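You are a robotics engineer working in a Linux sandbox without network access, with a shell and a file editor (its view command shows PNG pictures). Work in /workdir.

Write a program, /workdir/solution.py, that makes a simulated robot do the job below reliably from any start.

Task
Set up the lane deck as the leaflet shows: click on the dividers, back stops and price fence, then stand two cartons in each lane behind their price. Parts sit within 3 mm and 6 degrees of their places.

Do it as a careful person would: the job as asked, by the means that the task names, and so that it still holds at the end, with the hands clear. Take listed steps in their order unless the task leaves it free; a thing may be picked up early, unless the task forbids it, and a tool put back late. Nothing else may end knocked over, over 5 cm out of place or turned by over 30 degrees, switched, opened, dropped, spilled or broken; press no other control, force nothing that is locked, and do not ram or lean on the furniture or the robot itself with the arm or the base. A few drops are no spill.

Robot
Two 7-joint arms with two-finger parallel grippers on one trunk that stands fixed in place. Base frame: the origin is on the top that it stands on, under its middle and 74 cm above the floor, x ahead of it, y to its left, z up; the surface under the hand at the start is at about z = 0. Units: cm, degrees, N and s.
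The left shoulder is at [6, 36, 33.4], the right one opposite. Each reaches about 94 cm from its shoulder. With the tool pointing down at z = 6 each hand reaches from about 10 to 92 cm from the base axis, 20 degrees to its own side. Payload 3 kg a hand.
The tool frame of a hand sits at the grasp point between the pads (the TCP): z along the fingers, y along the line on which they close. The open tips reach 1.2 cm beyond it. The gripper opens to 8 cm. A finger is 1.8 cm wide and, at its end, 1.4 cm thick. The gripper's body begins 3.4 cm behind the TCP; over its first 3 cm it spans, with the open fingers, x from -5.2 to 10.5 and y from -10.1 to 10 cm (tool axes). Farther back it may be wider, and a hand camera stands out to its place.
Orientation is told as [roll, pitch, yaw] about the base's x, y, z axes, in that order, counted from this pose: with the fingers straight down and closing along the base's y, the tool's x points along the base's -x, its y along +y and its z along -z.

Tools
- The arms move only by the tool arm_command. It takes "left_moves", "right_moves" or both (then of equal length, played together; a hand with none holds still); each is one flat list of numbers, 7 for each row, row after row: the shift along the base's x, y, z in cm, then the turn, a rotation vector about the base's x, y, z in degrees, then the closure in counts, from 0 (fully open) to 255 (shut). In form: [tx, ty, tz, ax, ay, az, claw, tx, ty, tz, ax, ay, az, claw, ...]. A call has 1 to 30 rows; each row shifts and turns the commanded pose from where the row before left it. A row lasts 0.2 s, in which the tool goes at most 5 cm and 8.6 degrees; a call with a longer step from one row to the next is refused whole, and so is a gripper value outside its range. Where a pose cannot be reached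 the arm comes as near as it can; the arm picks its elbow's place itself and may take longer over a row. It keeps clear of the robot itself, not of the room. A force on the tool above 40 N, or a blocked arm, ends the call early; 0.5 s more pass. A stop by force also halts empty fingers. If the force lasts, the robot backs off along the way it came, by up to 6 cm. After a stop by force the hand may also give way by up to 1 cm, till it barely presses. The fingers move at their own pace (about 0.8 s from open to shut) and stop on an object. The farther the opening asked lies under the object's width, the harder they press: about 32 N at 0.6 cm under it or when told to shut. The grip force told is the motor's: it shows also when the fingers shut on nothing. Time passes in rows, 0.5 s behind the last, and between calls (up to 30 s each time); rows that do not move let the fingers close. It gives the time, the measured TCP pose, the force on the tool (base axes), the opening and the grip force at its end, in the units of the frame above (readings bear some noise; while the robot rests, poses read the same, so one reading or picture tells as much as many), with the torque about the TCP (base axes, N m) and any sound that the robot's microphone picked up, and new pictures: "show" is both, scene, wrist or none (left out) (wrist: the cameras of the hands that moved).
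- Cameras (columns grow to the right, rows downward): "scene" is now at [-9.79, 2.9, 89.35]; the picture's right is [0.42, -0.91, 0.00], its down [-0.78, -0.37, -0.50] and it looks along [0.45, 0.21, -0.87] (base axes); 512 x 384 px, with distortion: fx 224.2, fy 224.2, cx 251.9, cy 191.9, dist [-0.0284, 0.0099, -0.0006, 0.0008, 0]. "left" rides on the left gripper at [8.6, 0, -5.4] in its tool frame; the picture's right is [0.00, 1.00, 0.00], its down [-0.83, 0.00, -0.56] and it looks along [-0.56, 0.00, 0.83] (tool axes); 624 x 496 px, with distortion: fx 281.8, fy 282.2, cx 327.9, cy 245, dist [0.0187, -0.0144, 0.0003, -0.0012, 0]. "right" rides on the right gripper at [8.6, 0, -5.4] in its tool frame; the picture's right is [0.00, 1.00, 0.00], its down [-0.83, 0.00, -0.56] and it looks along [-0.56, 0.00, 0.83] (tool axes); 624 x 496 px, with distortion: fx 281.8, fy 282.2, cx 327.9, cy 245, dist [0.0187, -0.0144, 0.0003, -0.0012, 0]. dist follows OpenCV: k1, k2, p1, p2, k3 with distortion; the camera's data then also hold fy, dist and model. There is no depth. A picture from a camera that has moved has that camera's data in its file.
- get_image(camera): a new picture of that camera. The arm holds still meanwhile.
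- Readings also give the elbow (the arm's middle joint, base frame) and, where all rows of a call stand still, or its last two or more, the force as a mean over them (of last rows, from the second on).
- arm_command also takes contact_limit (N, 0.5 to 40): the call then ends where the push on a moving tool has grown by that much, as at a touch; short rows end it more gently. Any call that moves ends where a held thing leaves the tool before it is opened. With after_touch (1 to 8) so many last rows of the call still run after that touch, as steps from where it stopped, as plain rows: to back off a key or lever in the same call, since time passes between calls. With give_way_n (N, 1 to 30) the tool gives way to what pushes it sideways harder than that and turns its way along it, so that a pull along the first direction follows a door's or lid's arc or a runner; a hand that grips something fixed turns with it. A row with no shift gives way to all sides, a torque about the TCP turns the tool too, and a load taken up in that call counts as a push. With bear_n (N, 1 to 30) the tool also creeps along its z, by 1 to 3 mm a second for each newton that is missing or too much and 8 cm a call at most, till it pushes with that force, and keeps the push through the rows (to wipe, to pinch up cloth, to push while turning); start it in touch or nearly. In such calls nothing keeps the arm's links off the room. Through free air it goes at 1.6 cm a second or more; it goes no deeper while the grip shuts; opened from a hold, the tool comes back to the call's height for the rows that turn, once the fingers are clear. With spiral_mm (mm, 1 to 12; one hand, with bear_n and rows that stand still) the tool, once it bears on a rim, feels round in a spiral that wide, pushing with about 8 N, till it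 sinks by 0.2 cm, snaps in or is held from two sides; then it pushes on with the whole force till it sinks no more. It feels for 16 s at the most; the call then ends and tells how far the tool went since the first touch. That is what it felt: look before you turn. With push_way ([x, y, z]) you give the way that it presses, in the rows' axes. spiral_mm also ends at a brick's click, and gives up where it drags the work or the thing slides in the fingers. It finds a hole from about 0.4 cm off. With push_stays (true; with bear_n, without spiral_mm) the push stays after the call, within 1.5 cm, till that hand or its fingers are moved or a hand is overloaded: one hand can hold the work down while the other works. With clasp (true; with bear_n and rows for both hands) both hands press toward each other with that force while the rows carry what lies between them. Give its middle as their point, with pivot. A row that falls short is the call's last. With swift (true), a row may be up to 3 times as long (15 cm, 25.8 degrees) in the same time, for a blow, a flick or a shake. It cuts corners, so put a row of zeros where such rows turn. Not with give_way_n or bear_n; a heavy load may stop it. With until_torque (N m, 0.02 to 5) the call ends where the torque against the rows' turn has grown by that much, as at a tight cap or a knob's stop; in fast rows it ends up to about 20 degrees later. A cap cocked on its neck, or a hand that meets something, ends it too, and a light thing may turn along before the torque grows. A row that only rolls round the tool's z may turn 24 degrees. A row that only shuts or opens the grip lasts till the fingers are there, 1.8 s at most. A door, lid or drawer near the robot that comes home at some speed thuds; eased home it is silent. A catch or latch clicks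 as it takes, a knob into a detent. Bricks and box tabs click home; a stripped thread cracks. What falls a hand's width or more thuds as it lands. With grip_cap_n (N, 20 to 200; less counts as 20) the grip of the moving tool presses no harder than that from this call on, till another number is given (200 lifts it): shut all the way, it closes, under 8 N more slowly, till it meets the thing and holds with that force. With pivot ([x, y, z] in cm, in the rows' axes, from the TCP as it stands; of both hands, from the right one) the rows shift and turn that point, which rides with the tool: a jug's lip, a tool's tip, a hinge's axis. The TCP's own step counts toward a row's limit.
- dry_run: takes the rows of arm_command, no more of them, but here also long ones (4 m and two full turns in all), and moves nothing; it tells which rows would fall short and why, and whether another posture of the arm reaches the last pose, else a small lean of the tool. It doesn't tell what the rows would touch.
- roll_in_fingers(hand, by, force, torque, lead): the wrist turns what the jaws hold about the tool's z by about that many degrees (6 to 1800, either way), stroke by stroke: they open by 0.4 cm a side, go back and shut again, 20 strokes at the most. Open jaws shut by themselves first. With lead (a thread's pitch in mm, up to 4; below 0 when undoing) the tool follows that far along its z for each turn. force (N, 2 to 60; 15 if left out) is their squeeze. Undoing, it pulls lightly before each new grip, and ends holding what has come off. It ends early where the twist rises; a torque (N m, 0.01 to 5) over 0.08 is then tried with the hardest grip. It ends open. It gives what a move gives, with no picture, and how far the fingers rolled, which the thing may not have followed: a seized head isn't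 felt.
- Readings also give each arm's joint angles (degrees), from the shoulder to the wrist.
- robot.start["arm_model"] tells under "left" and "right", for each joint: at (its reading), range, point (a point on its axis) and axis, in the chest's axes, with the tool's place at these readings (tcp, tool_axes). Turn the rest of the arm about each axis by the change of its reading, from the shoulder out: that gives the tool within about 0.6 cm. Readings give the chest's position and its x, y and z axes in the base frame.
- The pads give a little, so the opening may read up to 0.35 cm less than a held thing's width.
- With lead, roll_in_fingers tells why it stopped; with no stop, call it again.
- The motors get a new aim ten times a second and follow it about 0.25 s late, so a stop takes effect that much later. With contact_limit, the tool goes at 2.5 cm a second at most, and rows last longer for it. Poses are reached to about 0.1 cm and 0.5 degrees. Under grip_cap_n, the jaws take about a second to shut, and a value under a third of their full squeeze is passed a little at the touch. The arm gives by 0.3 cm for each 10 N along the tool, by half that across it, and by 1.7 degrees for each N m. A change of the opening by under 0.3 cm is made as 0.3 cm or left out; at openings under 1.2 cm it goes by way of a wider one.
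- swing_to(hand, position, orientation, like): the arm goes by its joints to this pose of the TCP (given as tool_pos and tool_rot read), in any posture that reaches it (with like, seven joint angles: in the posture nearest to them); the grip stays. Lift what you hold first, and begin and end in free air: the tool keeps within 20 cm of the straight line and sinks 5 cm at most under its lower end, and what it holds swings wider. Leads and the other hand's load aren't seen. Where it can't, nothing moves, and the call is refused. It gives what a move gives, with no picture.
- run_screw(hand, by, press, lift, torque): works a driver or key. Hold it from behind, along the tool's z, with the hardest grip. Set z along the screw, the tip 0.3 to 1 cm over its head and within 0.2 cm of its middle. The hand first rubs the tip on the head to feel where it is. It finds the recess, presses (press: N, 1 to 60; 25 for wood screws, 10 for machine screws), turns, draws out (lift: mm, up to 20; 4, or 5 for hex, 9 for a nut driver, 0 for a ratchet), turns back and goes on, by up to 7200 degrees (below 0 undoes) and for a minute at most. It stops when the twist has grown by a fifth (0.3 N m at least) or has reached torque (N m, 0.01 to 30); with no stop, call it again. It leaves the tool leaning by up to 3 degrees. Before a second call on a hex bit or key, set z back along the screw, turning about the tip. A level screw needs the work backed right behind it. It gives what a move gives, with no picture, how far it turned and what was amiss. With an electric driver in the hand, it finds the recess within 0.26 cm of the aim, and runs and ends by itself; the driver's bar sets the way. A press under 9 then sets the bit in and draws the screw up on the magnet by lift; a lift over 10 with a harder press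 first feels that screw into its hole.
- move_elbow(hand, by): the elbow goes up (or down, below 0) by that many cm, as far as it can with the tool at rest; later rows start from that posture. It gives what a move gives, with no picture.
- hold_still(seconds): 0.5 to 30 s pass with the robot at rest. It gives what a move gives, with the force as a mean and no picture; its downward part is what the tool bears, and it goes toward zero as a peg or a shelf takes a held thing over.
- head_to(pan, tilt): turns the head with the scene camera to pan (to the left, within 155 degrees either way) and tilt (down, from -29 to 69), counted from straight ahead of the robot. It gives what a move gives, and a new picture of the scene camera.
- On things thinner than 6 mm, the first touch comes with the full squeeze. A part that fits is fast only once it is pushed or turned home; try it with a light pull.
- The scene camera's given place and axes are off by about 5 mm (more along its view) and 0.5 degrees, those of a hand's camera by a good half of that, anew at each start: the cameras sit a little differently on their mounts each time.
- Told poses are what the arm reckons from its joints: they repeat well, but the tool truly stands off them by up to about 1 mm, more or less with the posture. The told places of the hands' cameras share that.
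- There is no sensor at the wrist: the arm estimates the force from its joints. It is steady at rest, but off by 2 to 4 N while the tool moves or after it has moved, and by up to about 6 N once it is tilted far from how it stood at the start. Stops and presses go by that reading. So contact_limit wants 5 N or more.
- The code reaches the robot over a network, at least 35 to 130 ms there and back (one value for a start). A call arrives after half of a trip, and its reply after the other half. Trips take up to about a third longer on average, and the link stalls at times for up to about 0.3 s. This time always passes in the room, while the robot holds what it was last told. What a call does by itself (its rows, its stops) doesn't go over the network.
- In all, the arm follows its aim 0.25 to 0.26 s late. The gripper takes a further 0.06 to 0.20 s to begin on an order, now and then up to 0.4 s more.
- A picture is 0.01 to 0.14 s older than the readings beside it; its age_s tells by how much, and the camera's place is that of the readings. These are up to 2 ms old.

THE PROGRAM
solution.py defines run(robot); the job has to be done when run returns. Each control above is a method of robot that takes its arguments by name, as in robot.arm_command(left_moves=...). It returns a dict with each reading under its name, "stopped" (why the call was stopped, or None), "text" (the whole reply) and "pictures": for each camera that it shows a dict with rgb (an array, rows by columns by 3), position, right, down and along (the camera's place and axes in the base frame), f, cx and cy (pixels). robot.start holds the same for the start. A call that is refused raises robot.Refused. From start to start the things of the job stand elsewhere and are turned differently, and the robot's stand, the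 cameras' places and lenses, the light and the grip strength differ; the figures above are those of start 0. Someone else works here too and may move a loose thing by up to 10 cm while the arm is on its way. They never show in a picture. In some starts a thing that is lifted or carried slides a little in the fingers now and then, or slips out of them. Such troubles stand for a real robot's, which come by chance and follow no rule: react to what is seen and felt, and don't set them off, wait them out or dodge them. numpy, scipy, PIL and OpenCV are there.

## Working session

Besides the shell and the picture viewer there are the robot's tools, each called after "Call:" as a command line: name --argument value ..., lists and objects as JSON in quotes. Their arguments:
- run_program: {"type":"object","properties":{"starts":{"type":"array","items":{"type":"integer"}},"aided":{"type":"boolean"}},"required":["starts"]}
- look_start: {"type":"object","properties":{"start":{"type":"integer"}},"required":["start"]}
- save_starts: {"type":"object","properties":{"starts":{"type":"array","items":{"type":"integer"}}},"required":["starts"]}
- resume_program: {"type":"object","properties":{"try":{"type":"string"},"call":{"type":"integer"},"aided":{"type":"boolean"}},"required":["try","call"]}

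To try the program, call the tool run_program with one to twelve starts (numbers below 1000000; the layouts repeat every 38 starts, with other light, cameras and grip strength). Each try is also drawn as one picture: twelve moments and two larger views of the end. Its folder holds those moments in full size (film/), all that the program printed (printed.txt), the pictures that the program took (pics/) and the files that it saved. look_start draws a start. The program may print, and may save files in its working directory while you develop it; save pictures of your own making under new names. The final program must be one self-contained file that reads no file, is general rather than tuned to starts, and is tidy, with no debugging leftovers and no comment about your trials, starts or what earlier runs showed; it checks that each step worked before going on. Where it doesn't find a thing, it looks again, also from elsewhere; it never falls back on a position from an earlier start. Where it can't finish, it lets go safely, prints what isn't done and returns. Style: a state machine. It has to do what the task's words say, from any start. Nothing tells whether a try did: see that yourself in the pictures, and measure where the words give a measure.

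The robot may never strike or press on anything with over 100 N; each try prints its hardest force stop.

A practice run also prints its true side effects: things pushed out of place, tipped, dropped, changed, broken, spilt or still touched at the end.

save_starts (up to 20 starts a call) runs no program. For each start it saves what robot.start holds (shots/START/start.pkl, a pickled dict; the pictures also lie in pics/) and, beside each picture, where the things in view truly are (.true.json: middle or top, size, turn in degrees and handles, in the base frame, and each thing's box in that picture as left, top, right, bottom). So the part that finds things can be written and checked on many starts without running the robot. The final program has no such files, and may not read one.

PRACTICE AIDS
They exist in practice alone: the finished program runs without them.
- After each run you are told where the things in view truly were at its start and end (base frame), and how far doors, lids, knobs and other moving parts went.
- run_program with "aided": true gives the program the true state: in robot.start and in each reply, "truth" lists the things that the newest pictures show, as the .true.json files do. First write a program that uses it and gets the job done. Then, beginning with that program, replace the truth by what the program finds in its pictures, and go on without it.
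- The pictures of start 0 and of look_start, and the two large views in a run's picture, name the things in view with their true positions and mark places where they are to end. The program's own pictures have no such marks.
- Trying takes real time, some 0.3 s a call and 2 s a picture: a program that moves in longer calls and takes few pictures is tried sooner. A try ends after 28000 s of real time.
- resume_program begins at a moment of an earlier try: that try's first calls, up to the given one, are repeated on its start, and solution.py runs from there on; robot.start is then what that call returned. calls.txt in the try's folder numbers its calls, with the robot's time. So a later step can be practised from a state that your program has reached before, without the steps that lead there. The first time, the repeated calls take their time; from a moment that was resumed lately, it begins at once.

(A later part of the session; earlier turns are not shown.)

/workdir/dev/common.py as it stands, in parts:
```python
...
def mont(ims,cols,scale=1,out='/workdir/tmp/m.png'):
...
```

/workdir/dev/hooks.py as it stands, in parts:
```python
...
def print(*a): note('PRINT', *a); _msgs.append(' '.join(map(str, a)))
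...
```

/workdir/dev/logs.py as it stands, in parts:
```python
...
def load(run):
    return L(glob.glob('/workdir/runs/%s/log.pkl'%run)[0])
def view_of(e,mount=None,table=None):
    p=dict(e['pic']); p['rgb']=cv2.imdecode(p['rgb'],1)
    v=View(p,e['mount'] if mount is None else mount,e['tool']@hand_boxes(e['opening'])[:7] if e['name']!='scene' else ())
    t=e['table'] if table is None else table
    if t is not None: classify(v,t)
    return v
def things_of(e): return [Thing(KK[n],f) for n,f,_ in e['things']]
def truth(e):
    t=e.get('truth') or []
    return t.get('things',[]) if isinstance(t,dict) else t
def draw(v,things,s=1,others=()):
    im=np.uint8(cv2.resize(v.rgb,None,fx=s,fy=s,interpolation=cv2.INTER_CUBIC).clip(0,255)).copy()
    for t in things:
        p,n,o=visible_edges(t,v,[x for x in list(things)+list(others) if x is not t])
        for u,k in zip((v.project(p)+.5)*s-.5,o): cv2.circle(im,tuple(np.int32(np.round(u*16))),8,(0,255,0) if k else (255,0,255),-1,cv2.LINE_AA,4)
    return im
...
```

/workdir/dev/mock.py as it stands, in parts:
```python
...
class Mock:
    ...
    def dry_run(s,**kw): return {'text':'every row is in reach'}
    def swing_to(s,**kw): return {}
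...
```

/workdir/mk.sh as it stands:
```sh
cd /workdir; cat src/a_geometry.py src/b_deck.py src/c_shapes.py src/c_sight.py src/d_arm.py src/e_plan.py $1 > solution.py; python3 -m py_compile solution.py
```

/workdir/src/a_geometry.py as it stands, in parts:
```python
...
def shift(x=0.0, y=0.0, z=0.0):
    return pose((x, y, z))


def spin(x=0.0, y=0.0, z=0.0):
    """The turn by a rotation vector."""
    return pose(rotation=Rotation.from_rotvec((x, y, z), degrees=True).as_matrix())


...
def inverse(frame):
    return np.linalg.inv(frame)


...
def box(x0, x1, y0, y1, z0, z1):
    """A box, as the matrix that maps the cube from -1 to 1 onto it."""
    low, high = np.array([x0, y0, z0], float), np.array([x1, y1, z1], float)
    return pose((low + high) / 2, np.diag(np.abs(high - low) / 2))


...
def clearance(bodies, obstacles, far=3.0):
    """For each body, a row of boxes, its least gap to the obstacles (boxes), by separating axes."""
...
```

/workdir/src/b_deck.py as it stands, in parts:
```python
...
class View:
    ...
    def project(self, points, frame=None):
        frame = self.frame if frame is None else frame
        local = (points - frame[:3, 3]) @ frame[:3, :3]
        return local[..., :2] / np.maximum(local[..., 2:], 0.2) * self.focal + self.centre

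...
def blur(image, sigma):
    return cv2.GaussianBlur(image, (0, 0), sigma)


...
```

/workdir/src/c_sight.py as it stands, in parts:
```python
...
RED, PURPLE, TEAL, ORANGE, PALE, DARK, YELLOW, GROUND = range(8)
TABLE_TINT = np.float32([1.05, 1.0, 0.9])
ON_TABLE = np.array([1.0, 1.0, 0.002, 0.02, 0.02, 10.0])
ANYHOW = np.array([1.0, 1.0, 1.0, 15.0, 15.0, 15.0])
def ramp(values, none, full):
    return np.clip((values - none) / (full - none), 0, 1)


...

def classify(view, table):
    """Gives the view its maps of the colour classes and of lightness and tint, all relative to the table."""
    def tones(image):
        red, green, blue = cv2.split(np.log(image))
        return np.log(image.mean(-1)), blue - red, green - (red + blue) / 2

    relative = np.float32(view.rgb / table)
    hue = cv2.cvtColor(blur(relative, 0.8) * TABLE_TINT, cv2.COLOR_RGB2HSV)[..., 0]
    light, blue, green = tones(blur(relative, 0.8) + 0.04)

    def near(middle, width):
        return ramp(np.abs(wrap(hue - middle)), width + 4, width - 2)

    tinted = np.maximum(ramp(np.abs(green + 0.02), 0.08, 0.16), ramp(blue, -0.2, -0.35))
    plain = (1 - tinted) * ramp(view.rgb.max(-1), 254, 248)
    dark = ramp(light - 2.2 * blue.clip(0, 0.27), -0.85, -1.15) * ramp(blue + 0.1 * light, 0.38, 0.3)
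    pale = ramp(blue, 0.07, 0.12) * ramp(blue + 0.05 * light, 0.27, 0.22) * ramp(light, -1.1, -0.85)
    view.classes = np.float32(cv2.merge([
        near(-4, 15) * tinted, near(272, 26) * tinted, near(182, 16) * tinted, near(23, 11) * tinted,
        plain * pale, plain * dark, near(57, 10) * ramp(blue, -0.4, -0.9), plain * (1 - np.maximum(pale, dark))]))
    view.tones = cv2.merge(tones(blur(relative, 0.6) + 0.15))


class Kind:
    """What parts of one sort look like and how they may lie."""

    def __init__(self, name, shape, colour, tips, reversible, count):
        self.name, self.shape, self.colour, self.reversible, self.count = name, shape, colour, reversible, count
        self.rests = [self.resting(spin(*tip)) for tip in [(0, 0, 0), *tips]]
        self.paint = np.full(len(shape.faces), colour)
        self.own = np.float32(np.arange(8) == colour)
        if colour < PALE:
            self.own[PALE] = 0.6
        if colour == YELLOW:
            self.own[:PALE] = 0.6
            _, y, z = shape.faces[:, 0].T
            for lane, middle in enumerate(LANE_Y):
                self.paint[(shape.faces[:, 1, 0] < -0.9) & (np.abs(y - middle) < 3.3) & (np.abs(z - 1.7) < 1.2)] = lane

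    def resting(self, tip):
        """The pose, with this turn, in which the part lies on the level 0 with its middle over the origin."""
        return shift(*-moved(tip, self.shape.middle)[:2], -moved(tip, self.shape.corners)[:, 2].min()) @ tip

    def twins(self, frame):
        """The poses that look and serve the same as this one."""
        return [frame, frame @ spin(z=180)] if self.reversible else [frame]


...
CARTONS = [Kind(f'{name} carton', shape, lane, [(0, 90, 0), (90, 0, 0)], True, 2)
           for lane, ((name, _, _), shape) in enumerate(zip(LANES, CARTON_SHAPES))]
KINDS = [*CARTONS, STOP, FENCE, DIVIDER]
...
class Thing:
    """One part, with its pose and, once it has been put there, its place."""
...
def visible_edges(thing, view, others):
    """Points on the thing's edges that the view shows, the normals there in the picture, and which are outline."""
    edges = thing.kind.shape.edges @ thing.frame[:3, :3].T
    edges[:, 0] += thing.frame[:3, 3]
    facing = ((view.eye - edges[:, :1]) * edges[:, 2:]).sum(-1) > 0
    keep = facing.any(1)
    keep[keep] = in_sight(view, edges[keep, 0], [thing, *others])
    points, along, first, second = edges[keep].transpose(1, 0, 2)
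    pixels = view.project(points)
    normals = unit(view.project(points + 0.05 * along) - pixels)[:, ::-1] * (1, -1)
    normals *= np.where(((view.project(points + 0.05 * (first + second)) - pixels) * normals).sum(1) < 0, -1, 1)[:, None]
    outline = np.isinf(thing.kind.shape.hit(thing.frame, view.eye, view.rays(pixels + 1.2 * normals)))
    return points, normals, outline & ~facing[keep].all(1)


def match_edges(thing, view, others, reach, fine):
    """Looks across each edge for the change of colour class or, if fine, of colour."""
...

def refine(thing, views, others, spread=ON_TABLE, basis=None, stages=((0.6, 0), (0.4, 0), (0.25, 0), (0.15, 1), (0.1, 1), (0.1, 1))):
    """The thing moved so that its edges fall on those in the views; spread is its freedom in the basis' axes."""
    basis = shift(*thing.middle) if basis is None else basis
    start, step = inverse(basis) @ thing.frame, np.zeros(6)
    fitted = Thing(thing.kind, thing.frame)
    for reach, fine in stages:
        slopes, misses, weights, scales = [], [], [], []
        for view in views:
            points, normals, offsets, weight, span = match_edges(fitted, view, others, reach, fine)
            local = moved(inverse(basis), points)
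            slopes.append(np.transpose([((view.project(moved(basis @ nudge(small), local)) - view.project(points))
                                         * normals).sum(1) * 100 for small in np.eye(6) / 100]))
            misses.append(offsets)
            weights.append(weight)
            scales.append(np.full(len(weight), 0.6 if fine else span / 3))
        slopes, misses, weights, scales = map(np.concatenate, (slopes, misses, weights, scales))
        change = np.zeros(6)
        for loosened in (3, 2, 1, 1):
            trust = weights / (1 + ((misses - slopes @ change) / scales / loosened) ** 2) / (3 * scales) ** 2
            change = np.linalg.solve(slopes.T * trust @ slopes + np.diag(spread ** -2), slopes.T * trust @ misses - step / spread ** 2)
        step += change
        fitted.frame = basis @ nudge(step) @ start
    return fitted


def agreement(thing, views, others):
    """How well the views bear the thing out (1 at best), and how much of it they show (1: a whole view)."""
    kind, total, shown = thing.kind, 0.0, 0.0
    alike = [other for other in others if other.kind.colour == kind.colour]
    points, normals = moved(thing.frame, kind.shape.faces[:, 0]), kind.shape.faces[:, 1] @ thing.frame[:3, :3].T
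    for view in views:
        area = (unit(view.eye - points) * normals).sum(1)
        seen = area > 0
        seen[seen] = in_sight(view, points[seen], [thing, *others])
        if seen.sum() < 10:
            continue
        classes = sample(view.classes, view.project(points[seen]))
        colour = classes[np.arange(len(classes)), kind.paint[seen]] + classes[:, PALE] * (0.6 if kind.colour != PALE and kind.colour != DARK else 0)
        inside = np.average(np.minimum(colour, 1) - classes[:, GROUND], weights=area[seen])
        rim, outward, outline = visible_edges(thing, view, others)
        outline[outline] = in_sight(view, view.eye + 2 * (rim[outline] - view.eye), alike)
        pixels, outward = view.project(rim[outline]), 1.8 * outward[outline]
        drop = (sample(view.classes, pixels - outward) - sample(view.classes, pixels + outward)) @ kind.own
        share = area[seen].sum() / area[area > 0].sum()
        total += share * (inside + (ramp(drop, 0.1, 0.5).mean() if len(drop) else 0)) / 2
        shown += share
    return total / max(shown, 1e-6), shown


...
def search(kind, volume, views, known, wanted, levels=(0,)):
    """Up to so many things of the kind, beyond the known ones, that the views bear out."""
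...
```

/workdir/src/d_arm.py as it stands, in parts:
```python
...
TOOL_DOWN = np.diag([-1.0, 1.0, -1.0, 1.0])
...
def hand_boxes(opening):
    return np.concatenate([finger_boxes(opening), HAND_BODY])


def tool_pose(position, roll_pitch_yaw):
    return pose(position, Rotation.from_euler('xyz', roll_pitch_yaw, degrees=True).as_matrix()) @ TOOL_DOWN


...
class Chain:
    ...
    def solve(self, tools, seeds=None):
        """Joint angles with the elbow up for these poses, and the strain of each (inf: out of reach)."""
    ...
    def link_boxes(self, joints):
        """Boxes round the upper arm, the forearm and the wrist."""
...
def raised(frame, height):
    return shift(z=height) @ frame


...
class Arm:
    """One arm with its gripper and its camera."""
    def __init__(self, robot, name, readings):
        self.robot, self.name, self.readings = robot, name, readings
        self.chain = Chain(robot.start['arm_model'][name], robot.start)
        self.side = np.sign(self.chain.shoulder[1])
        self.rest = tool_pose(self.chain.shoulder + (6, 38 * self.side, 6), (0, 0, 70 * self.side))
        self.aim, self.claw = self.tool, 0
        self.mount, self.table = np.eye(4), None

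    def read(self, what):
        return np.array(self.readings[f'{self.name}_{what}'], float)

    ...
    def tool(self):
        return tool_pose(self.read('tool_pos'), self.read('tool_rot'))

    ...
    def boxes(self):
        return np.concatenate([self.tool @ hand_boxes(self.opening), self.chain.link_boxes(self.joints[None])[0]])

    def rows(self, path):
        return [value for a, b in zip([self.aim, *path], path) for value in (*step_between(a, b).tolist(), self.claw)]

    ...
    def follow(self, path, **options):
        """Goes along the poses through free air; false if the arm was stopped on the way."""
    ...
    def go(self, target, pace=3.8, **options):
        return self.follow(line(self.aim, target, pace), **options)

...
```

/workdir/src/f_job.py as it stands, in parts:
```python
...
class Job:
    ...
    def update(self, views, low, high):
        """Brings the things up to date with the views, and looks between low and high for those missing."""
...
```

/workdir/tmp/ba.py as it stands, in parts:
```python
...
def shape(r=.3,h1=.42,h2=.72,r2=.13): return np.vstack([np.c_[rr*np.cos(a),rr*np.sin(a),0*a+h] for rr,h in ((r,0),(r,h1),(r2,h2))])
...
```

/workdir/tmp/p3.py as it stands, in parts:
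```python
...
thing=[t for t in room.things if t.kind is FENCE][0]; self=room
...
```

```bash
cd /workdir && n=$(grep -n "left hand out of reach" runs/015_start3/notes.txt | head -1 | cut -d: -f1); sed -n "$((n-9)),$((n+1))p" runs/015_start3/notes.txt | cut -c1-175; echo; n=$(grep -n "would meet the other" runs/015_start2/notes.txt | head -1 | cut -d: -f1); grep -E "(arm_c|swing) left" <(head -$n runs/015_start2/notes.txt) | tail -2 | cut -c1-175; python3 - <<'E'
import pickle
s=pickle.load(open('/workdir/shots/0/start.pkl','rb')); print(s['arm_model']['left']['range'], s['arm_model']['right']['range'])
E
```

```text
STATE release
  #330 arm_c right rows=1 t=438.6 [32.44, -7.9, 7.18] [-0.1, -0.1, 0.1] F [-0.7, -0.1, -0.5] w 6.16 q [-2, 13, 42, 156, -33, 16, 70]
  #331 arm_c right rows=4 t=440.0 [32.53, -7.89, 12.1] [0.0, -0.1, 0.1] F [0.2, -0.5, -1.0] w 6.16 q [-20, -3, 69, 159, 7, 23, 42]
STATE choose
  #333 arm_c right rows=25 t=446.0 [11.9, -74.0, 39.41] [0.2, -0.3, -69.9] F [1.1, 0.6, -0.6] w 7.96 q [-71, -32, -8, 140, -4, 71, -7]
  PLAN Move left moth ball carton [ 33.97 -29.83   3.7 ] -> rear moth ball carton [ 31.55 -15.58   1.4 ] grip [0.  0.  7.4] 3.0 z [ 0.  0. -1.] cost 2.7 cpu 0.6
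STATE approach
  #336 arm_c left rows=30 t=453.1 [30.14, -12.2, 17.02] [-0.2, 0.2, -135.9] F [0.4, -0.5, 0.4] w 4.29 q [-55, -26, 118, 128, 33, 45, -95]
  #337 arm_c left rows=5 t=455.7 [33.58, -27.59, 12.83] [0.1, 0.0, -165.9] F [0.4, 0.6, -1.1] w 4.29 q [-100, -40, 164, 92, 14, 49, -107]
    TEXT left hand out of reach, approached as far as the arm can: row 5 (row 5: the arm would meet the other arm; short by 2.3 cm and 4.0 degrees) | left joints allow a turn 
  #338 picture 74 left

  #104 arm_c left rows=30 t=138.3 [14.87, 73.11, 37.36] [-0.2, 0.9, 67.7] F [0.9, 0.7, 0.2] w 8.0 q [-60, -32, -15, 142, -8, 70, -2]
  #105 arm_c left rows=1 t=139.0 [11.91, 73.96, 39.41] [-0.4, -0.2, 70.2] F [-0.3, 0.2, -0.6] w 8.0 q [-61, -33, -17, 140, -9, 72, -3]
[[-164.0, 164.0], [-99.0, 99.0], [-164.0, 164.0], [6.0, 174.0], [-164.0, 164.0], [-33.0, 179.0], [-209.0, 119.0]] [[-164.0, 164.0], [-99.0, 99.0], [-164.0, 164.0], [6.0, 174.0], [-164.0, 164.0], [-33.0, 179.0], [-209.0, 119.0]]
```

```bash
cd /workdir && sed -i 's/self.chain.shoulder + (6, 38 \* self.side, 6), (0, 0, 70 \* self.side)/self.chain.shoulder + (6, 54 * self.side, 6), (0, 0, 70 * self.side)/' src/d_arm.py && cat > tmp/exp2.py <<'E'

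import re
def run(robot):
    np.set_printoptions(suppress=True,precision=1,linewidth=200)
    f=open('notes.txt','w'); P=lambda *a: print(*a,file=f,flush=True)
    R=dict(robot.start); arms=[Arm(robot,n,R) for n in ('left','right')]
    def rot(t): return Rotation.from_matrix((t@TOOL_DOWN)[:3,:3]).as_euler('xyz',degrees=True).tolist()
    def swing(a,t):
        q=a.chain.solve([t])[0][0]; R.update(robot.swing_to(hand=a.name,position=t[:3,3].tolist(),orientation=rot(t),like=q.tolist())); a.aim=a.tool; P('swing',a.name,q,a.joints,R['time'])
    def sweep(a,t):
        a.follow(a.chain.sweep(a.tool,t,a.joints,a.chain.solve([t])[0][0])); P('sweep',a.name,a.joints); swing(a,t)
    for a in arms:
        a.go(raised(a.tool,max(0,40-a.tool[2,3]))); sweep(a,a.rest)
    for pan in (90,-90): robot.head_to(pan=pan,tilt=40)
    for a,o in (arms[::-1],arms):
        for z in (6,16,28):
            for yaw in (0,90,170):
                yaw=yaw*o.side
                t=tool_pose((42,12*o.side,30),(0,0,yaw)); sweep(a,t)
                for ang in (-40,0,20):
                    d=np.array([np.cos(np.radians(ang)),np.sin(np.radians(ang))*o.side,0]); S=o.chain.shoulder*(1,1,0)+(0,0,z)
                    path=[tool_pose(S+r*d,(0,0,yaw)) for r in range(36,7,-1)]
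                    txt=robot.dry_run(**{a.name+'_moves':a.rows(path)})['text']; m=re.search(r'row (\d+)',txt)
                    if m and 'short' in txt:
                        k=int(m.group(1))-1; q=a.chain.solve([path[k]])[0]; ob=np.concatenate([o.boxes(),[shift(*o.chain.shoulder[:2])@box(-7,7,-7,7,0,22)]])
                        P(a.name,'z',z,'yaw',yaw,'ang',ang,'r',36-k,'gap hand %.1f links %.1f'%(clearance([path[k]@hand_boxes(8)],ob,30)[0],clearance(a.chain.link_boxes(q),ob,30)[0]),re.search(r'\(row \d+: ([^;]*)',txt).group(1))
                    else: P(a.name,z,yaw,ang,'free')
        sweep(a,tool_pose((50,12*o.side,35),(0,0,0))); sweep(a,a.rest)
E
sh mk.sh tmp/exp2.py
```

```text
(no output)
```

Call:
run_program --starts '[1]' --aided true

```text
start 1: the program ran to its end; ended at 160 s after 110 calls; force stops 0; side effects: none; picture: runs/016_start1/film.png
truly, at the start (base frame, cm): rose soap carton middle [42.0, -27.7, 4.3], turned -7.0 degrees; rose soap carton middle [41.7, -37.0, 4.3], turned -8.0 degrees; air freshener carton middle [24.4, -26.4, 3.9], turned -98.0 degrees; air freshener carton middle [25.3, -34.3, 3.9], turned -117.0 degrees; flush block carton middle [56.1, -16.4, 3.5], turned -126.0 degrees; flush block carton middle [59.3, -32.3, 3.5], turned -86.0 degrees; moth ball carton middle [31.8, -22.7, 3.7], turned -87.0 degrees; moth ball carton middle [33.8, -35.2, 3.7], turned -85.0 degrees; lane divider middle [28.8, 43.3, 2.0], turned -83.0 degrees; lane divider middle [29.4, 36.5, 2.0], turned -87.0 degrees; lane divider middle [31.6, 30.8, 2.0], turned -92.0 degrees; lane divider middle [33.1, 26.5, 2.0], turned -94.0 degrees; lane divider middle [34.5, 22.4, 2.0], turned -91.0 degrees; back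 stop middle [41.2, 38.3, 2.8], turned -114.0 degrees; back stop middle [45.6, 16.8, 2.8], turned -97.0 degrees; back stop middle [44.5, 28.2, 2.8], turned -108.0 degrees
truly, at the end (base frame, cm): rose soap carton middle [42.0, -27.7, 4.3], turned -7.0 degrees; rose soap carton middle [41.7, -37.0, 4.3], turned -8.0 degrees; air freshener carton middle [24.4, -26.4, 3.9], turned -98.0 degrees; air freshener carton middle [25.3, -34.3, 3.9], turned -117.0 degrees; flush block carton middle [56.1, -16.4, 3.5], turned -126.0 degrees; flush block carton middle [59.3, -32.3, 3.5], turned -86.0 degrees; moth ball carton middle [31.8, -22.7, 3.7], turned -87.0 degrees; moth ball carton middle [33.8, -35.2, 3.7], turned -85.0 degrees; back stop middle [45.6, 16.8, 2.8], turned -97.0 degrees; back stop middle [44.5, 28.2, 2.8], turned -108.0 degrees; back stop middle [50.4, 24.0, 2.8], turned -84.0 degrees; price fence middle [46.5, -3.6, 1.7], turned -85.0 degrees; zero tile middle [29.0, -99.0, 3.7], turned -90.0 degrees; three tile middle [29.0, -104.0, 3.7], turned -90.0 degrees; sign foot middle [31.5, -82.5, 6.8], turned -90.0 degrees; eight tile middle [29.0, -109.0, 3.7], turned -90.0 degrees
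```

```bash
cd /workdir && cut -c1-150 runs/016_start1/notes.txt | grep -v "^sweep" | awk '/^swing/{n++; if(n>4 && n<22) next} {print}' | sed 's/the arm would meet the other arm/OTHER/' | head -70; ls runs/016_start1/pics
```

```text
swing left [-83.7  -2.9  -0.  112.8   0.   70.1 -13.6] [-81.2  -2.8  -2.4 112.6  -0.2  70.4 -13.7] 8.3
swing right [-83.7  -2.9  -0.  112.8  -0.   70.1 -13.7] [-78.5  -3.   -5.1 112.9  -0.2  70.  -13.4] 18.3
swing right [ 53.1  10.5  -0.  109.8  -0.   59.7  53.1] [ 51.8  10.6   1.4 109.8  -0.3  59.7  53.3] 35.3
right z 6 yaw 0.0 ang -40 r 17 gap hand 0.0 links 0.0 the arm would meet the robot's body
right z 6 yaw 0.0 ang 0 r 21 gap hand 2.0 links 2.0 the arm would meet the robot's body
right z 6 yaw 0.0 ang 20 r 36 gap hand 13.0 links 8.0 the arm is stretched
swing right [ 53.1  10.5  -0.  109.8  -0.   59.7 -36.9] [ 49.6  10.6   3.8 109.6  -0.9  59.9 -36.1] 39.7
right z 6 yaw 90.0 ang -40 r 17 gap hand 0.0 links 0.0 the arm would meet the robot's body
right z 6 yaw 90.0 ang 0 r 20 gap hand 2.0 links 1.0 OTHER
right z 6 yaw 90.0 ang 20 r 36 gap hand 14.0 links 8.0 the arm is stretched
right z 6 yaw 170.0 ang -40 r 16 gap hand 0.0 links 0.0 OTHER
right z 6 yaw 170.0 ang 0 r 19 gap hand 5.0 links 0.0 OTHER
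right z 6 yaw 170.0 ang 20 r 36 gap hand 18.0 links 8.0 the arm is stretched
right z 16 yaw 0.0 ang -40 r 17 gap hand 0.0 links 0.0 OTHER
right z 16 yaw 0.0 ang 0 r 26 gap hand 6.0 links 6.0 OTHER
right z 16 yaw 0.0 ang 20 r 36 gap hand 13.0 links 8.0 the arm is stretched
right z 16 yaw 90.0 ang -40 r 17 gap hand 0.0 links 0.0 OTHER
right z 16 yaw 90.0 ang 0 r 24 gap hand 5.0 links 4.0 OTHER
right z 16 yaw 90.0 ang 20 r 36 gap hand 14.0 links 8.0 the arm is stretched
right z 16 yaw 170.0 ang -40 r 17 gap hand 0.0 links 0.0 OTHER
right z 16 yaw 170.0 ang 0 r 25 gap hand 11.0 links 5.0 OTHER
right z 16 yaw 170.0 ang 20 r 36 gap hand 18.0 links 8.0 the arm is stretched
right z 28 yaw 0.0 ang -40 r 21 gap hand 1.0 links 4.0 OTHER
right z 28 yaw 0.0 ang 0 r 36 gap hand 16.0 links 13.0 the arm is stretched
right z 28 yaw 0.0 ang 20 r 36 gap hand 13.0 links 8.0 the arm is stretched
right z 28 yaw 90.0 ang -40 r 18 gap hand 0.0 links 1.0 OTHER
right z 28 yaw 90.0 ang 0 r 36 gap hand 17.0 links 13.0 the arm is stretched
right z 28 yaw 90.0 ang 20 r 36 gap hand 14.0 links 8.0 the arm is stretched
right z 28 yaw 170.0 ang -40 r 20 gap hand 3.0 links 3.0 OTHER
right z 28 yaw 170.0 ang 0 r 36 gap hand 21.0 links 13.0 the arm is stretched
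right z 28 yaw 170.0 ang 20 r 36 gap hand 17.0 links 8.0 the arm is stretched
left z 6 yaw -0.0 ang -40 r 17 gap hand 0.0 links 0.0 the arm would meet the robot's body
left z 6 yaw -0.0 ang 0 r 21 gap hand 2.0 links 2.0 the arm would meet the robot's body
left z 6 yaw -0.0 ang 20 r 36 gap hand 13.0 links 8.0 the arm is stretched
left z 6 yaw -90.0 ang -40 r 17 gap hand 0.0 links 0.0 the arm would meet the robot's body
left z 6 yaw -90.0 ang 0 r 22 gap hand 4.0 links 3.0 OTHER
left z 6 yaw -90.0 ang 20 r 36 gap hand 14.0 links 8.0 the arm is stretched
left z 6 yaw -170.0 ang -40 r 16 gap hand 0.0 links 0.0 OTHER
left z 6 yaw -170.0 ang 0 r 18 gap hand 4.0 links 0.0 OTHER
left z 6 yaw -170.0 ang 20 r 36 gap hand 18.0 links 8.0 the arm is stretched
left z 16 yaw -0.0 ang -40 r 17 gap hand 0.0 links 0.0 OTHER
left z 16 yaw -0.0 ang 0 r 25 gap hand 5.0 links 5.0 OTHER
left z 16 yaw -0.0 ang 20 r 36 gap hand 13.0 links 8.0 the arm is stretched
left z 16 yaw -90.0 ang -40 r 17 gap hand 0.0 links 0.0 OTHER
left z 16 yaw -90.0 ang 0 r 24 gap hand 5.0 links 4.0 OTHER
left z 16 yaw -90.0 ang 20 r 36 gap hand 14.0 links 8.0 the arm is stretched
left z 16 yaw -170.0 ang -40 r 17 gap hand 0.0 links 0.0 OTHER
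left z 16 yaw -170.0 ang 0 r 25 gap hand 10.0 links 5.0 OTHER
left z 16 yaw -170.0 ang 20 r 36 gap hand 18.0 links 8.0 the arm is stretched
left z 28 yaw -0.0 ang -40 r 21 gap hand 1.0 links 4.0 OTHER
left z 28 yaw -0.0 ang 0 r 36 gap hand 16.0 links 13.0 the arm is stretched
left z 28 yaw -0.0 ang 20 r 36 gap hand 13.0 links 8.0 the arm is stretched
left z 28 yaw -90.0 ang -40 r 18 gap hand 0.0 links 1.0 OTHER
left z 28 yaw -90.0 ang 0 r 36 gap hand 17.0 links 13.0 the arm is stretched
left z 28 yaw -90.0 ang 20 r 36 gap hand 14.0 links 8.0 the arm is stretched
swing left [  53.1   10.5    0.   109.8   -0.    59.7 -116.8] [  51.2   10.5    2.1  109.8   -0.5   59.6 -116.5] 142.0
left z 28 yaw -170.0 ang -40 r 20 gap hand 3.0 links 3.0 OTHER
left z 28 yaw -170.0 ang 0 r 36 gap hand 21.0 links 13.0 the arm is stretched
left z 28 yaw -170.0 ang 20 r 36 gap hand 18.0 links 8.0 the arm is stretched
swing left [47.5 17.6 -0.  92.4 -0.  70.  47.5] [47.  17.5  0.5 92.3 -0.1 70.2 47.7] 148.8
swing left [-83.7  -2.9  -0.  112.8   0.   70.1 -13.6] [-77.3  -2.8  -6.2 112.7  -0.2  70.2 -13.4] 159.6
000_left.json
000_left.png
000_right.json
000_right.png
000_scene.json
000_scene.png
009_scene.json
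009_scene.png
010_scene.json
010_scene.png
```

```bash
cd /workdir && python3 - <<'E'
import cv2,numpy as np
cv2.imwrite('tmp/m.png',np.hstack([cv2.imread('runs/016_start1/pics/%03d_scene.png'%k) for k in (9,10)]))
E
```

```text
(no output)
```

View /workdir/tmp/m.png

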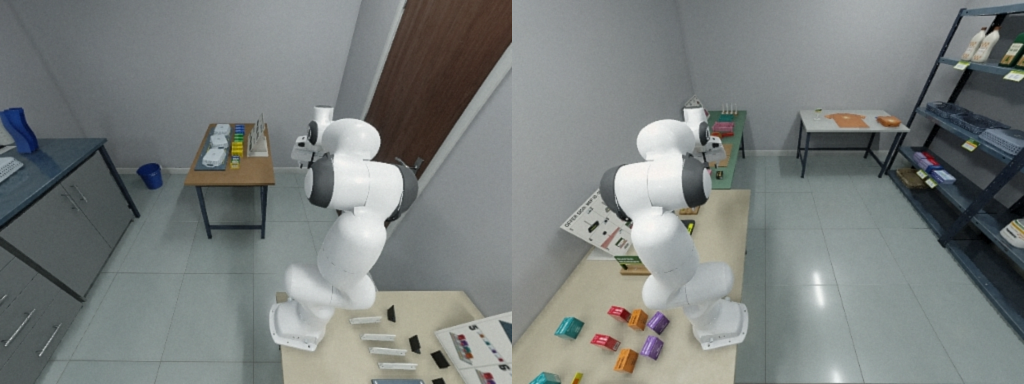

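```bash
cd /workdir && cat > tmp/ev1.py <<'E'
from dev.logs import *
import collections
def cases():
    for r,last in (('010_start1',999),('010_start14',999),('014_start2',999),('014_start3',999),('015_start2',999),('015_start3',999),('015_start4',999)):
        log=load(r)
        for i,e in enumerate(log[:last]):
            if e['name'] not in('approach','take') or e['opening']>7.5 or not e['move'] or e['move'][0]<0: continue
            T=things_of(e); t=T[e['move'][0]]
            if abs(e['tool'][2,3]-(t.frame@e['move'][1])[2,3]-5)>1: continue
            c=[o for o in truth(e) if TN.get(o['name']) is t.kind and np.linalg.norm(o['centre']-t.middle)<1.2 and o['tilt']<1]
            if c: yield r,i,e,T,t,c[0]
if __name__=='__main__':
  out=collections.defaultdict(list); t0=time.time(); bad=[]
  for r,i,e,T,t,o in cases():
    v=view_of(e); O=[x for x in T if x is not t]; s=refine(t,[v],O)
    yaw=(np.degrees(np.arctan2(s.frame[1,0],s.frame[0,0]))-90-o['yaw']+90)%180-90
    d=(s.middle-o['centre'])@e['tool'][:3,:3]; a=agreement(s,[v],O)[0]
    out['carton' if t.kind in CARTONS else t.kind.name].append([d[0],d[1],yaw,a])
    if abs(yaw)>1.5 or np.abs(d[:2]).max()>.17 or a<.6: bad.append((r[4:],i,t.kind.name[:6],np.round([d[0],d[1],yaw,a],2).tolist()))
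  for k,a in out.items(): a=np.array(a); print(k,len(a),'rms',np.sqrt((a[:,:3]**2).mean(0)),'max',np.abs(a[:,:3]).max(0),'agree',np.percentile(a[:,3],[0,10,50]))
  print(bad,time.time()-t0)
E
python3 -m tmp.ev1
cat > tmp/gmmout.py <<'E'
from dev.logs import *
M,prior=L('tmp/gmm2.pkl'); N='RED PURPLE TEAL ORANGE PALE DARK YELLOW GROUND GROUND'.split(); rows=[]
for n,p,(w,m,S) in zip(N,prior,M):
    for k in np.argsort(-w):
        sd=np.sqrt(np.diag(S[k])); c=S[k]/np.outer(sd,sd)
        rows.append('    (%s, %.2f, (%.2f, %.3f, %.3f), (%.2f, %.3f, %.3f), (%.2f, %.2f, %.2f))'%(n,p*w[k],*m[k],*sd,c[0,1],c[0,2],np.clip(c[1,2],-.98,.98)))
        c2=np.round(c,2); c2[1,2]=c2[2,1]=np.clip(c2[1,2],-.98,.98); assert np.linalg.eigvalsh(c2).min()>2e-3,(n,c2)
s=open('src/c_sight.py').read(); a=s.index('PAINTS = ['); b=s.index(']\n',a)
open('src/c_sight.py','w').write(s[:a]+'PAINTS = [\n'+',\n'.join(rows)+s[b:])
E
python3 - <<'E'
p='/workdir/src/c_sight.py'; s=open(p).read()
s=s.replace("TABLE_TINT = np.float32([1.05, 1.0, 0.9])\n","""# How each colour shows beside the table's: its share, and the means, spreads and correlations of its three tones.
PAINTS = [
]
""")
a=s.index("def classify(view"); b=s.index("class Kind:")
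s=s[:a]+'''def tones(image):
    """Lightness, blue against red, and green against both."""
    red, green, blue = cv2.split(np.log(image))
    return cv2.merge([np.log(image.mean(-1)), blue - red, green - (red + blue) / 2])


def classify(view, table):
    """Gives the view its maps of the tones, relative to the table, and of the colour classes."""
    relative = np.float32(view.rgb / table)
    view.tones, smooth = tones(blur(relative, 0.6) + 0.15), tones(blur(relative, 0.8) + 0.04)
    odds = np.zeros((8, *view.free.shape), np.float32)
    for colour, share, mean, spread, (a, b, c) in PAINTS:
        whiten = inverse(np.linalg.cholesky(np.array([[1, a, b], [a, 1, c], [b, c, 1]]) * np.outer(spread, spread)))
        distance = cv2.transform(cv2.transform(smooth, np.c_[whiten, -whiten @ mean]) ** 2, np.ones((1, 3)))
        odds[colour] += share * np.linalg.det(whiten) * np.exp(-np.minimum(distance, 80) / 2)
    classes = odds / (odds.sum(0) + 0.003) * ramp(view.rgb.max(-1), 254, 248)
    # The print on a carton counts as the colour round it.
    classes[:PALE] = [cv2.morphologyEx(blur(one, 0.7), cv2.MORPH_CLOSE, np.ones((5, 5))) for one in classes[:PALE]]
    classes[PALE:] *= 1 - classes[:PALE].max(0)
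    view.classes = cv2.merge(list(classes))


'''+s[b:]
open(p,'w').write(s)
E
python3 -m tmp.gmmout; sed -n 5,26p src/c_sight.py; python3 -m tmp.ev1
cat > tmp/v1.py <<'E'
from dev.logs import *
ims=[]
for r,i in [('015_start3',66),('015_start3',69),('015_start4',26)]:
    e=load(r)[i]; t=time.time(); v=view_of(e); print(time.time()-t); ims+=[v.rgb,cls(v)]
mont(ims,2,.6)
E
python3 -m tmp.v1
```

```text
divider 46 rms [0.09 0.1  0.3 ] max [0.22 0.25 0.79] agree [0.79 0.82 0.98]
back stop 10 rms [0.1  0.03 0.69] max [0.18 0.06 1.49] agree [0.82 0.82 0.9 ]
carton 16 rms [0.09 0.09 2.08] max [0.16 0.21 6.47] agree [0.5  0.54 0.68]
[('start1', 53, 'flush ', [-0.12, -0.01, 2.64, 0.64]), ('start14', 36, 'divide', [-0.01, -0.25, 0.25, 0.94]), ('start14', 78, 'divide', [-0.19, 0.07, 0.45, 0.93]), ('start3', 49, 'back s', [0.18, 0.0, 0.4, 0.82]), ('start2', 27, 'divide', [0.19, 0.04, 0.26, 0.99]), ('start2', 30, 'divide', [-0.22, -0.1, 0.03, 0.96]), ('start3', 66, 'flush ', [-0.01, -0.06, -2.5, 0.57]), ('start3', 71, 'flush ', [-0.04, 0.01, -0.96, 0.6]), ('start3', 90, 'flush ', [-0.12, 0.18, 0.53, 0.5]), ('start3', 106, 'flush ', [-0.12, 0.21, 0.33, 0.51]), ('start3', 110, 'flush ', [-0.07, 0.14, 1.56, 0.79]), ('start3', 116, 'air fr', [-0.09, -0.04, 6.47, 0.67]), ('start3', 119, 'rose s', [-0.0, -0.1, -2.33, 0.8]), ('start4', 24, 'divide', [0.03, 0.17, 0.09, 0.95]), ('start4', 36, 'divide', [0.04, 0.2, -0.31, 0.94])] 5.956218719482422
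RED, PURPLE, TEAL, ORANGE, PALE, DARK, YELLOW, GROUND = range(8)
# How each colour shows beside the table's: its share, and the means, spreads and correlations of its three tones.
PAINTS = [
    (RED, 0.42, (-0.77, -0.728, -0.404), (0.30, 0.419, 0.232), (0.70, 0.64, 0.94)),
    (RED, 0.18, (-0.31, -0.651, -0.594), (0.34, 0.378, 0.267), (0.89, 0.83, 0.98)),
    (PURPLE, 0.42, (-0.66, 0.270, -0.350), (0.35, 0.141, 0.218), (-0.51, 0.62, -0.91)),
    (PURPLE, 0.18, (-0.27, 0.470, -0.578), (0.39, 0.125, 0.257), (-0.86, 0.68, -0.91)),
    (TEAL, 0.48, (-0.47, 0.815, 0.281), (0.33, 0.451, 0.181), (-0.05, -0.21, 0.98)),
    (TEAL, 0.12, (-1.01, 0.744, 0.256), (0.34, 0.355, 0.135), (-0.28, -0.21, 0.90)),
    (ORANGE, 0.44, (-0.64, -1.452, 0.146), (0.32, 0.353, 0.145), (0.21, 0.45, -0.69)),
    (ORANGE, 0.16, (-0.23, -0.305, -0.039), (0.40, 0.296, 0.033), (0.22, -0.54, -0.36)),
    (PALE, 1.41, (-0.05, 0.167, -0.027), (0.20, 0.033, 0.012), (-0.15, -0.38, -0.26)),
    (PALE, 0.09, (-0.56, 0.195, -0.013), (0.26, 0.075, 0.015), (-0.20, -0.21, -0.31)),
    (DARK, 0.68, (-1.72, 0.056, 0.010), (0.35, 0.077, 0.030), (-0.26, 0.12, -0.47)),
    (DARK, 0.32, (-1.30, 0.236, -0.018), (0.42, 0.053, 0.023), (-0.08, -0.34, -0.27)),
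    (YELLOW, 0.40, (-0.30, -1.067, 0.560), (0.27, 0.461, 0.228), (0.67, -0.66, -0.98)),
    (GROUND, 2.84, (0.01, 0.013, -0.006), (0.16, 0.023, 0.012), (0.41, -0.40, -0.45)),
    (GROUND, 0.16, (-0.55, -0.052, 0.018), (0.29, 0.060, 0.021), (0.43, -0.48, -0.55)),
    (GROUND, 1.31, (-0.29, 0.402, -0.018), (0.31, 0.109, 0.022), (-0.79, -0.68, 0.74)),
    (GROUND, 0.19, (-1.13, 0.347, 0.003), (0.31, 0.189, 0.028), (0.07, -0.15, -0.70))]
ON_TABLE = np.array([1.0, 1.0, 0.002, 0.02, 0.02, 10.0])
ANYHOW = np.array([1.0, 1.0, 1.0, 15.0, 15.0, 15.0])
divider 46 rms [0.08 0.1  0.3 ] max [0.22 0.25 0.79] agree [0.74 0.78 0.89]
back stop 10 rms [0.1  0.03 0.69] max [0.18 0.06 1.49] agree [0.64 0.69 0.78]
carton 16 rms [0.06 0.11 1.09] max [0.15 0.21 2.33] agree [0.68 0.78 0.9 ]
[('start1', 51, 'flush ', [-0.11, 0.11, 2.13, 0.84]), ('start1', 53, 'flush ', [-0.02, -0.0, 1.84, 0.83]), ('start14', 36, 'divide', [-0.01, -0.25, 0.24, 0.88]), ('start14', 78, 'divide', [-0.19, 0.07, 0.45, 0.86]), ('start3', 49, 'back s', [0.18, 0.0, 0.4, 0.64]), ('start2', 27, 'divide', [0.19, 0.04, 0.26, 0.89]), ('start2', 30, 'divide', [-0.22, -0.1, 0.04, 0.8]), ('start3', 66, 'flush ', [0.0, -0.06, -2.33, 0.91]), ('start3', 90, 'flush ', [0.02, 0.18, -0.07, 0.86]), ('start3', 106, 'flush ', [0.02, 0.21, 0.08, 0.87]), ('start4', 24, 'divide', [0.03, 0.17, 0.09, 0.94]), ('start4', 36, 'divide', [0.04, 0.2, -0.31, 0.93])] 5.90504789352417
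0.0635228157043457
0.059519052505493164
0.05992484092712402
```

View /workdir/tmp/m.png

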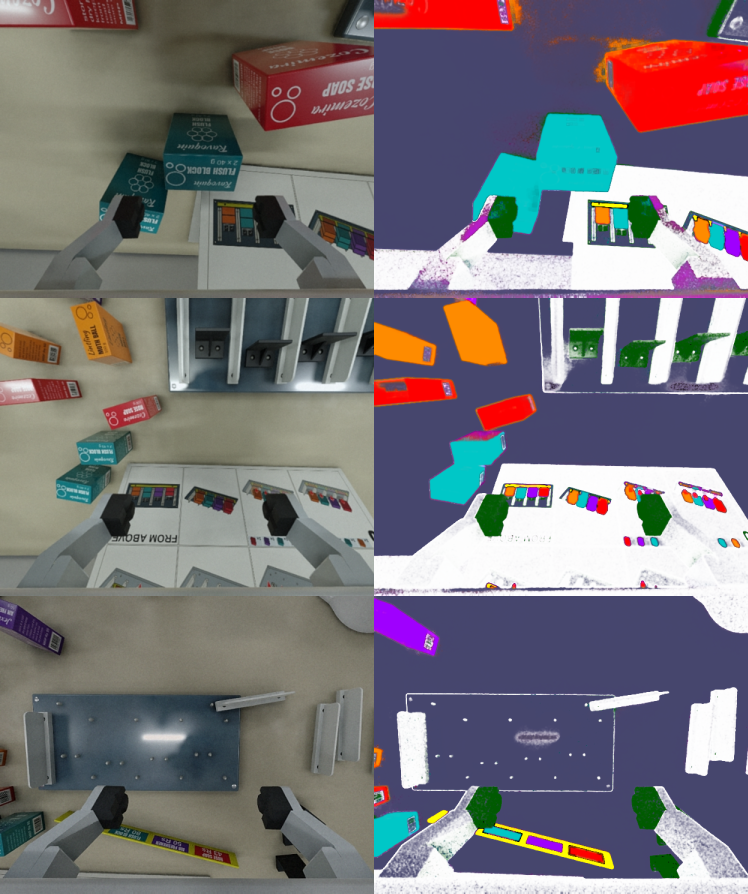

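```bash
cd /workdir && cat > tmp/v1.py <<'E'
from tmp.ev1 import *
ims=[]
for r,i,e,T,t,o in cases():
    if (r,i) not in (('015_start3',66),('010_start1',51)): continue
    v=view_of(e); O=[x for x in T if x is not t]; s=refine(t,[v],O); tr=Thing(t.kind,shift(*o['centre'][:2])@spin(z=o['yaw']+90))
    c=np.int32(v.project(s.middle+(0,0,1.5))*3)
    for x in (s,tr): ims.append(draw(v,[x],3,O)[c[1]-240:c[1]+260,c[0]-300:c[0]+300])
    print(agreement(s,[v],O),agreement(tr,[v],O))
mont(ims,2)
E
python3 -m tmp.v1
```

```text
(np.float64(0.843254185159273), np.float64(1.0)) (np.float64(0.8432444159395491), np.float64(1.0))
(np.float64(0.9112920787326616), np.float64(1.0)) (np.float64(0.9006748665012714), np.float64(1.0))
```

View /workdir/tmp/m.png

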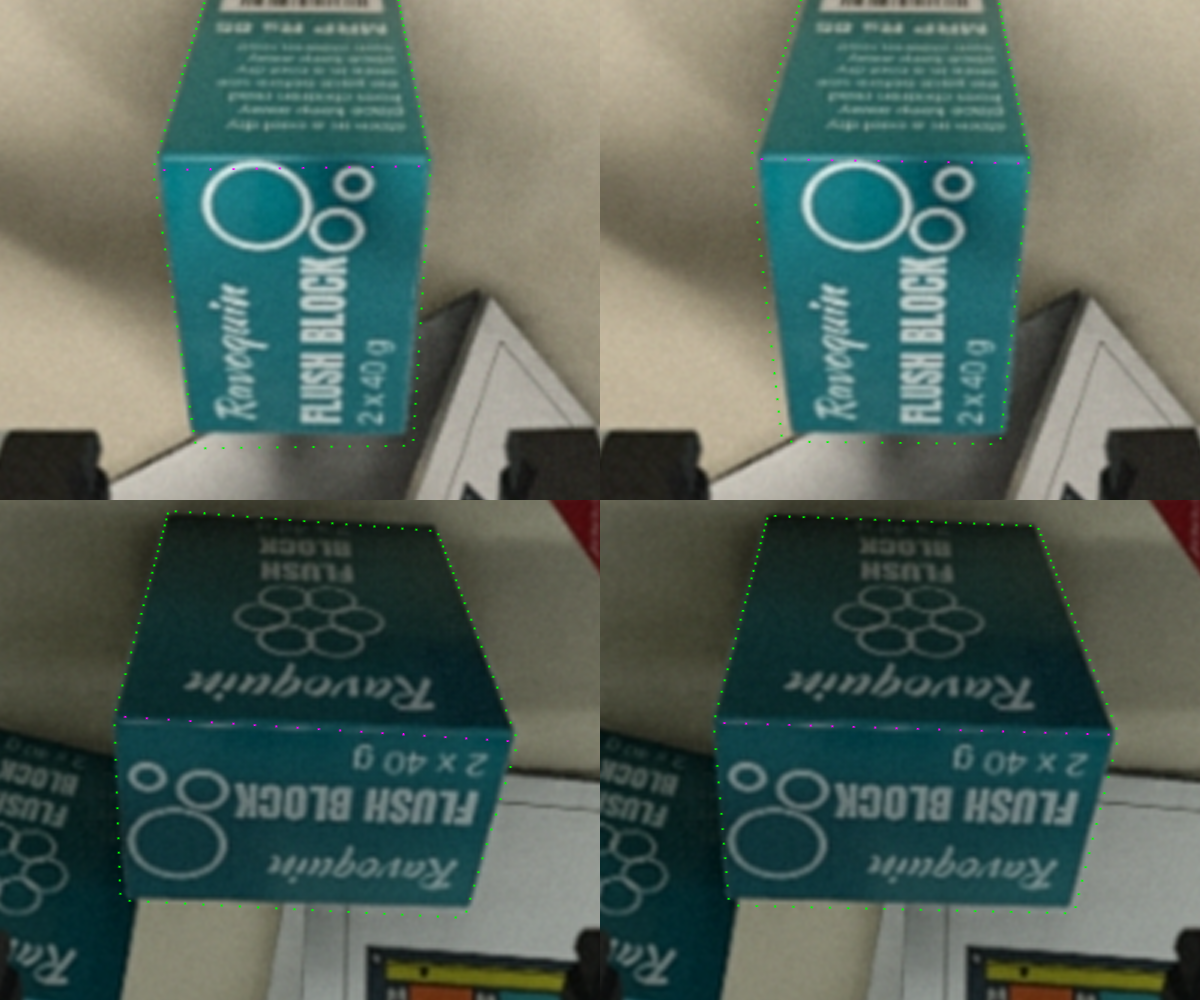

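```bash
cd /workdir && cat > tmp/ev2.py <<'E'
from tmp.ev1 import *
import dev.logs as G
C=[(view_of(e),e,T,t,o) for r,i,e,T,t,o in cases()]
base={k:k.shape.edges.copy() for k in KINDS}
src=open('src/c_sight.py').read(); a=src.index('def refine('); b=src.index('def agreement(')
for sc in (0.6,1.2):
  exec(src[a:b].replace('0.6 if fine','%f if fine'%sc),G.__dict__)
  for ins in (0,.02,.04,.06,.08):
    for k in KINDS: k.shape.edges=base[k].copy(); k.shape.edges[:,0]-=ins*(base[k][:,2]+base[k][:,3])
    out=collections.defaultdict(list)
    for v,e,T,t,o in C:
        O=[x for x in T if x is not t]; s=G.refine(t,[v],O)
        yaw=(np.degrees(np.arctan2(s.frame[1,0],s.frame[0,0]))-90-o['yaw']+90)%180-90; d=(s.middle-o['centre'])@e['tool'][:3,:3]
        p,n,off,w,_=match_edges(s,v,O,.1,1)
        out['carton' if t.kind in CARTONS else t.kind.name].append([d[0],d[1],yaw,np.average(np.abs(off),weights=w)])
    print(sc,ins,*[(k[:4],np.sqrt((np.array(a)**2).mean(0)),np.abs(a).max(0)[2].round(1)) for k,a in out.items()])
E
python3 -m tmp.ev2 | sed 's/array//g; s/np.float64//g'
```

```text
0.6 0 ('divi', ([0.08, 0.1 , 0.3 , 0.47]), (0.8)) ('back', ([0.1 , 0.03, 0.69, 0.59]), (1.5)) ('cart', ([0.06, 0.11, 1.09, 0.98]), (2.3))Traceback (most recent call last):
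  File "<frozen runpy>", line 203, in _run_module_as_main
  File "<frozen runpy>", line 88, in _run_code
  File "/workdir/tmp/ev2.py", line 15, in <module>
    out['carton' if t.kind in CARTONS else t.kind.name].append([d[0],d[1],yaw,np.average(np.abs(off),weights=w)])
                                                                              ~~~~~~~~~~^^^^^^^^^^^^^^^^^^^^^^^
    raise ZeroDivisionError(
        "Weights sum to zero, can't be normalized")
ZeroDivisionError: Weights sum to zero, can't be normalized
```

```bash
cd /workdir && python3 - <<'E'
p='/workdir/src/c_sight.py'; s=open(p).read()
s=s.replace("    return points, normals, outline & ~facing[keep].all(1)","    return points - thing.kind.rounding * (first + second), normals, outline & ~facing[keep].all(1)")
s=s.replace("        self.paint = np.full(len(shape.faces), colour)\n","        self.paint = np.full(len(shape.faces), colour)\n        self.rounding = 0.04 if colour < PALE else 0.0\n")
open(p,'w').write(s)
p='/workdir/tmp/ev2.py'; s=open(p).read()
s=s.replace("k.shape.edges=base[k].copy(); k.shape.edges[:,0]-=ins*(base[k][:,2]+base[k][:,3])","k.rounding=ins")
open(p,'w').write(s)
E
python3 -m tmp.ev2 | sed 's/array//g; s/np.float64//g'
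```

```text
0.6 0 ('divi', ([0.08, 0.1 , 0.3 , 0.47]), (0.8)) ('back', ([0.1 , 0.03, 0.69, 0.59]), (1.5)) ('cart', ([0.06, 0.11, 1.09, 0.98]), (2.3))
0.6 0.02 ('divi', ([0.08, 0.09, 0.31, 0.63]), (0.8)) ('back', ([0.09, 0.03, 0.39, 0.41]), (0.8)) ('cart', ([0.08, 0.1 , 0.66, 0.85]), (1.6))
0.6 0.04 ('divi', ([0.09, 0.09, 0.34, 0.88]), (0.9)) ('back', ([0.09, 0.03, 0.32, 0.45]), (0.5)) ('cart', ([0.11, 0.09, 0.62, 0.58]), (1.4))
0.6 0.06 ('divi', ([0.1 , 0.09, 0.47, 1.1 ]), (1.3)) ('back', ([0.1 , 0.04, 0.71, 0.66]), (1.3)) ('cart', ([0.12, 0.09, 0.5 , 0.44]), (1.0))
0.6 0.08 ('divi', ([0.11, 0.09, 0.64, 1.1 ]), (1.4)) ('back', ([0.11, 0.05, 1.06, 0.86]), (2.5)) ('cart', ([0.14, 0.08, 0.64, 0.54]), (1.6))
1.2 0 ('divi', ([0.08, 0.1 , 0.3 , 0.47]), (0.8)) ('back', ([0.09, 0.03, 0.6 , 0.6 ]), (1.3)) ('cart', ([0.06, 0.09, 1.19, 1.04]), (2.2))
1.2 0.02 ('divi', ([0.08, 0.09, 0.3 , 0.64]), (0.8)) ('back', ([0.09, 0.03, 0.4 , 0.42]), (0.8)) ('cart', ([0.09, 0.09, 0.77, 0.87]), (2.0))
1.2 0.04 ('divi', ([0.09, 0.09, 0.32, 0.89]), (0.8)) ('back', ([0.1 , 0.03, 0.3 , 0.46]), (0.6)) ('cart', ([0.11, 0.09, 0.55, 0.58]), (1.1))
1.2 0.06 ('divi', ([0.1 , 0.09, 0.43, 1.14]), (1.1)) ('back', ([0.1 , 0.04, 0.48, 0.68]), (0.8)) ('cart', ([0.12, 0.09, 0.51, 0.45]), (1.0))
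1.2 0.08 ('divi', ([0.11, 0.09, 0.58, 1.19]), (1.3)) ('back', ([0.11, 0.05, 0.92, 0.91]), (2.0)) ('cart', ([0.14, 0.08, 0.64, 0.56]), (1.5))
```

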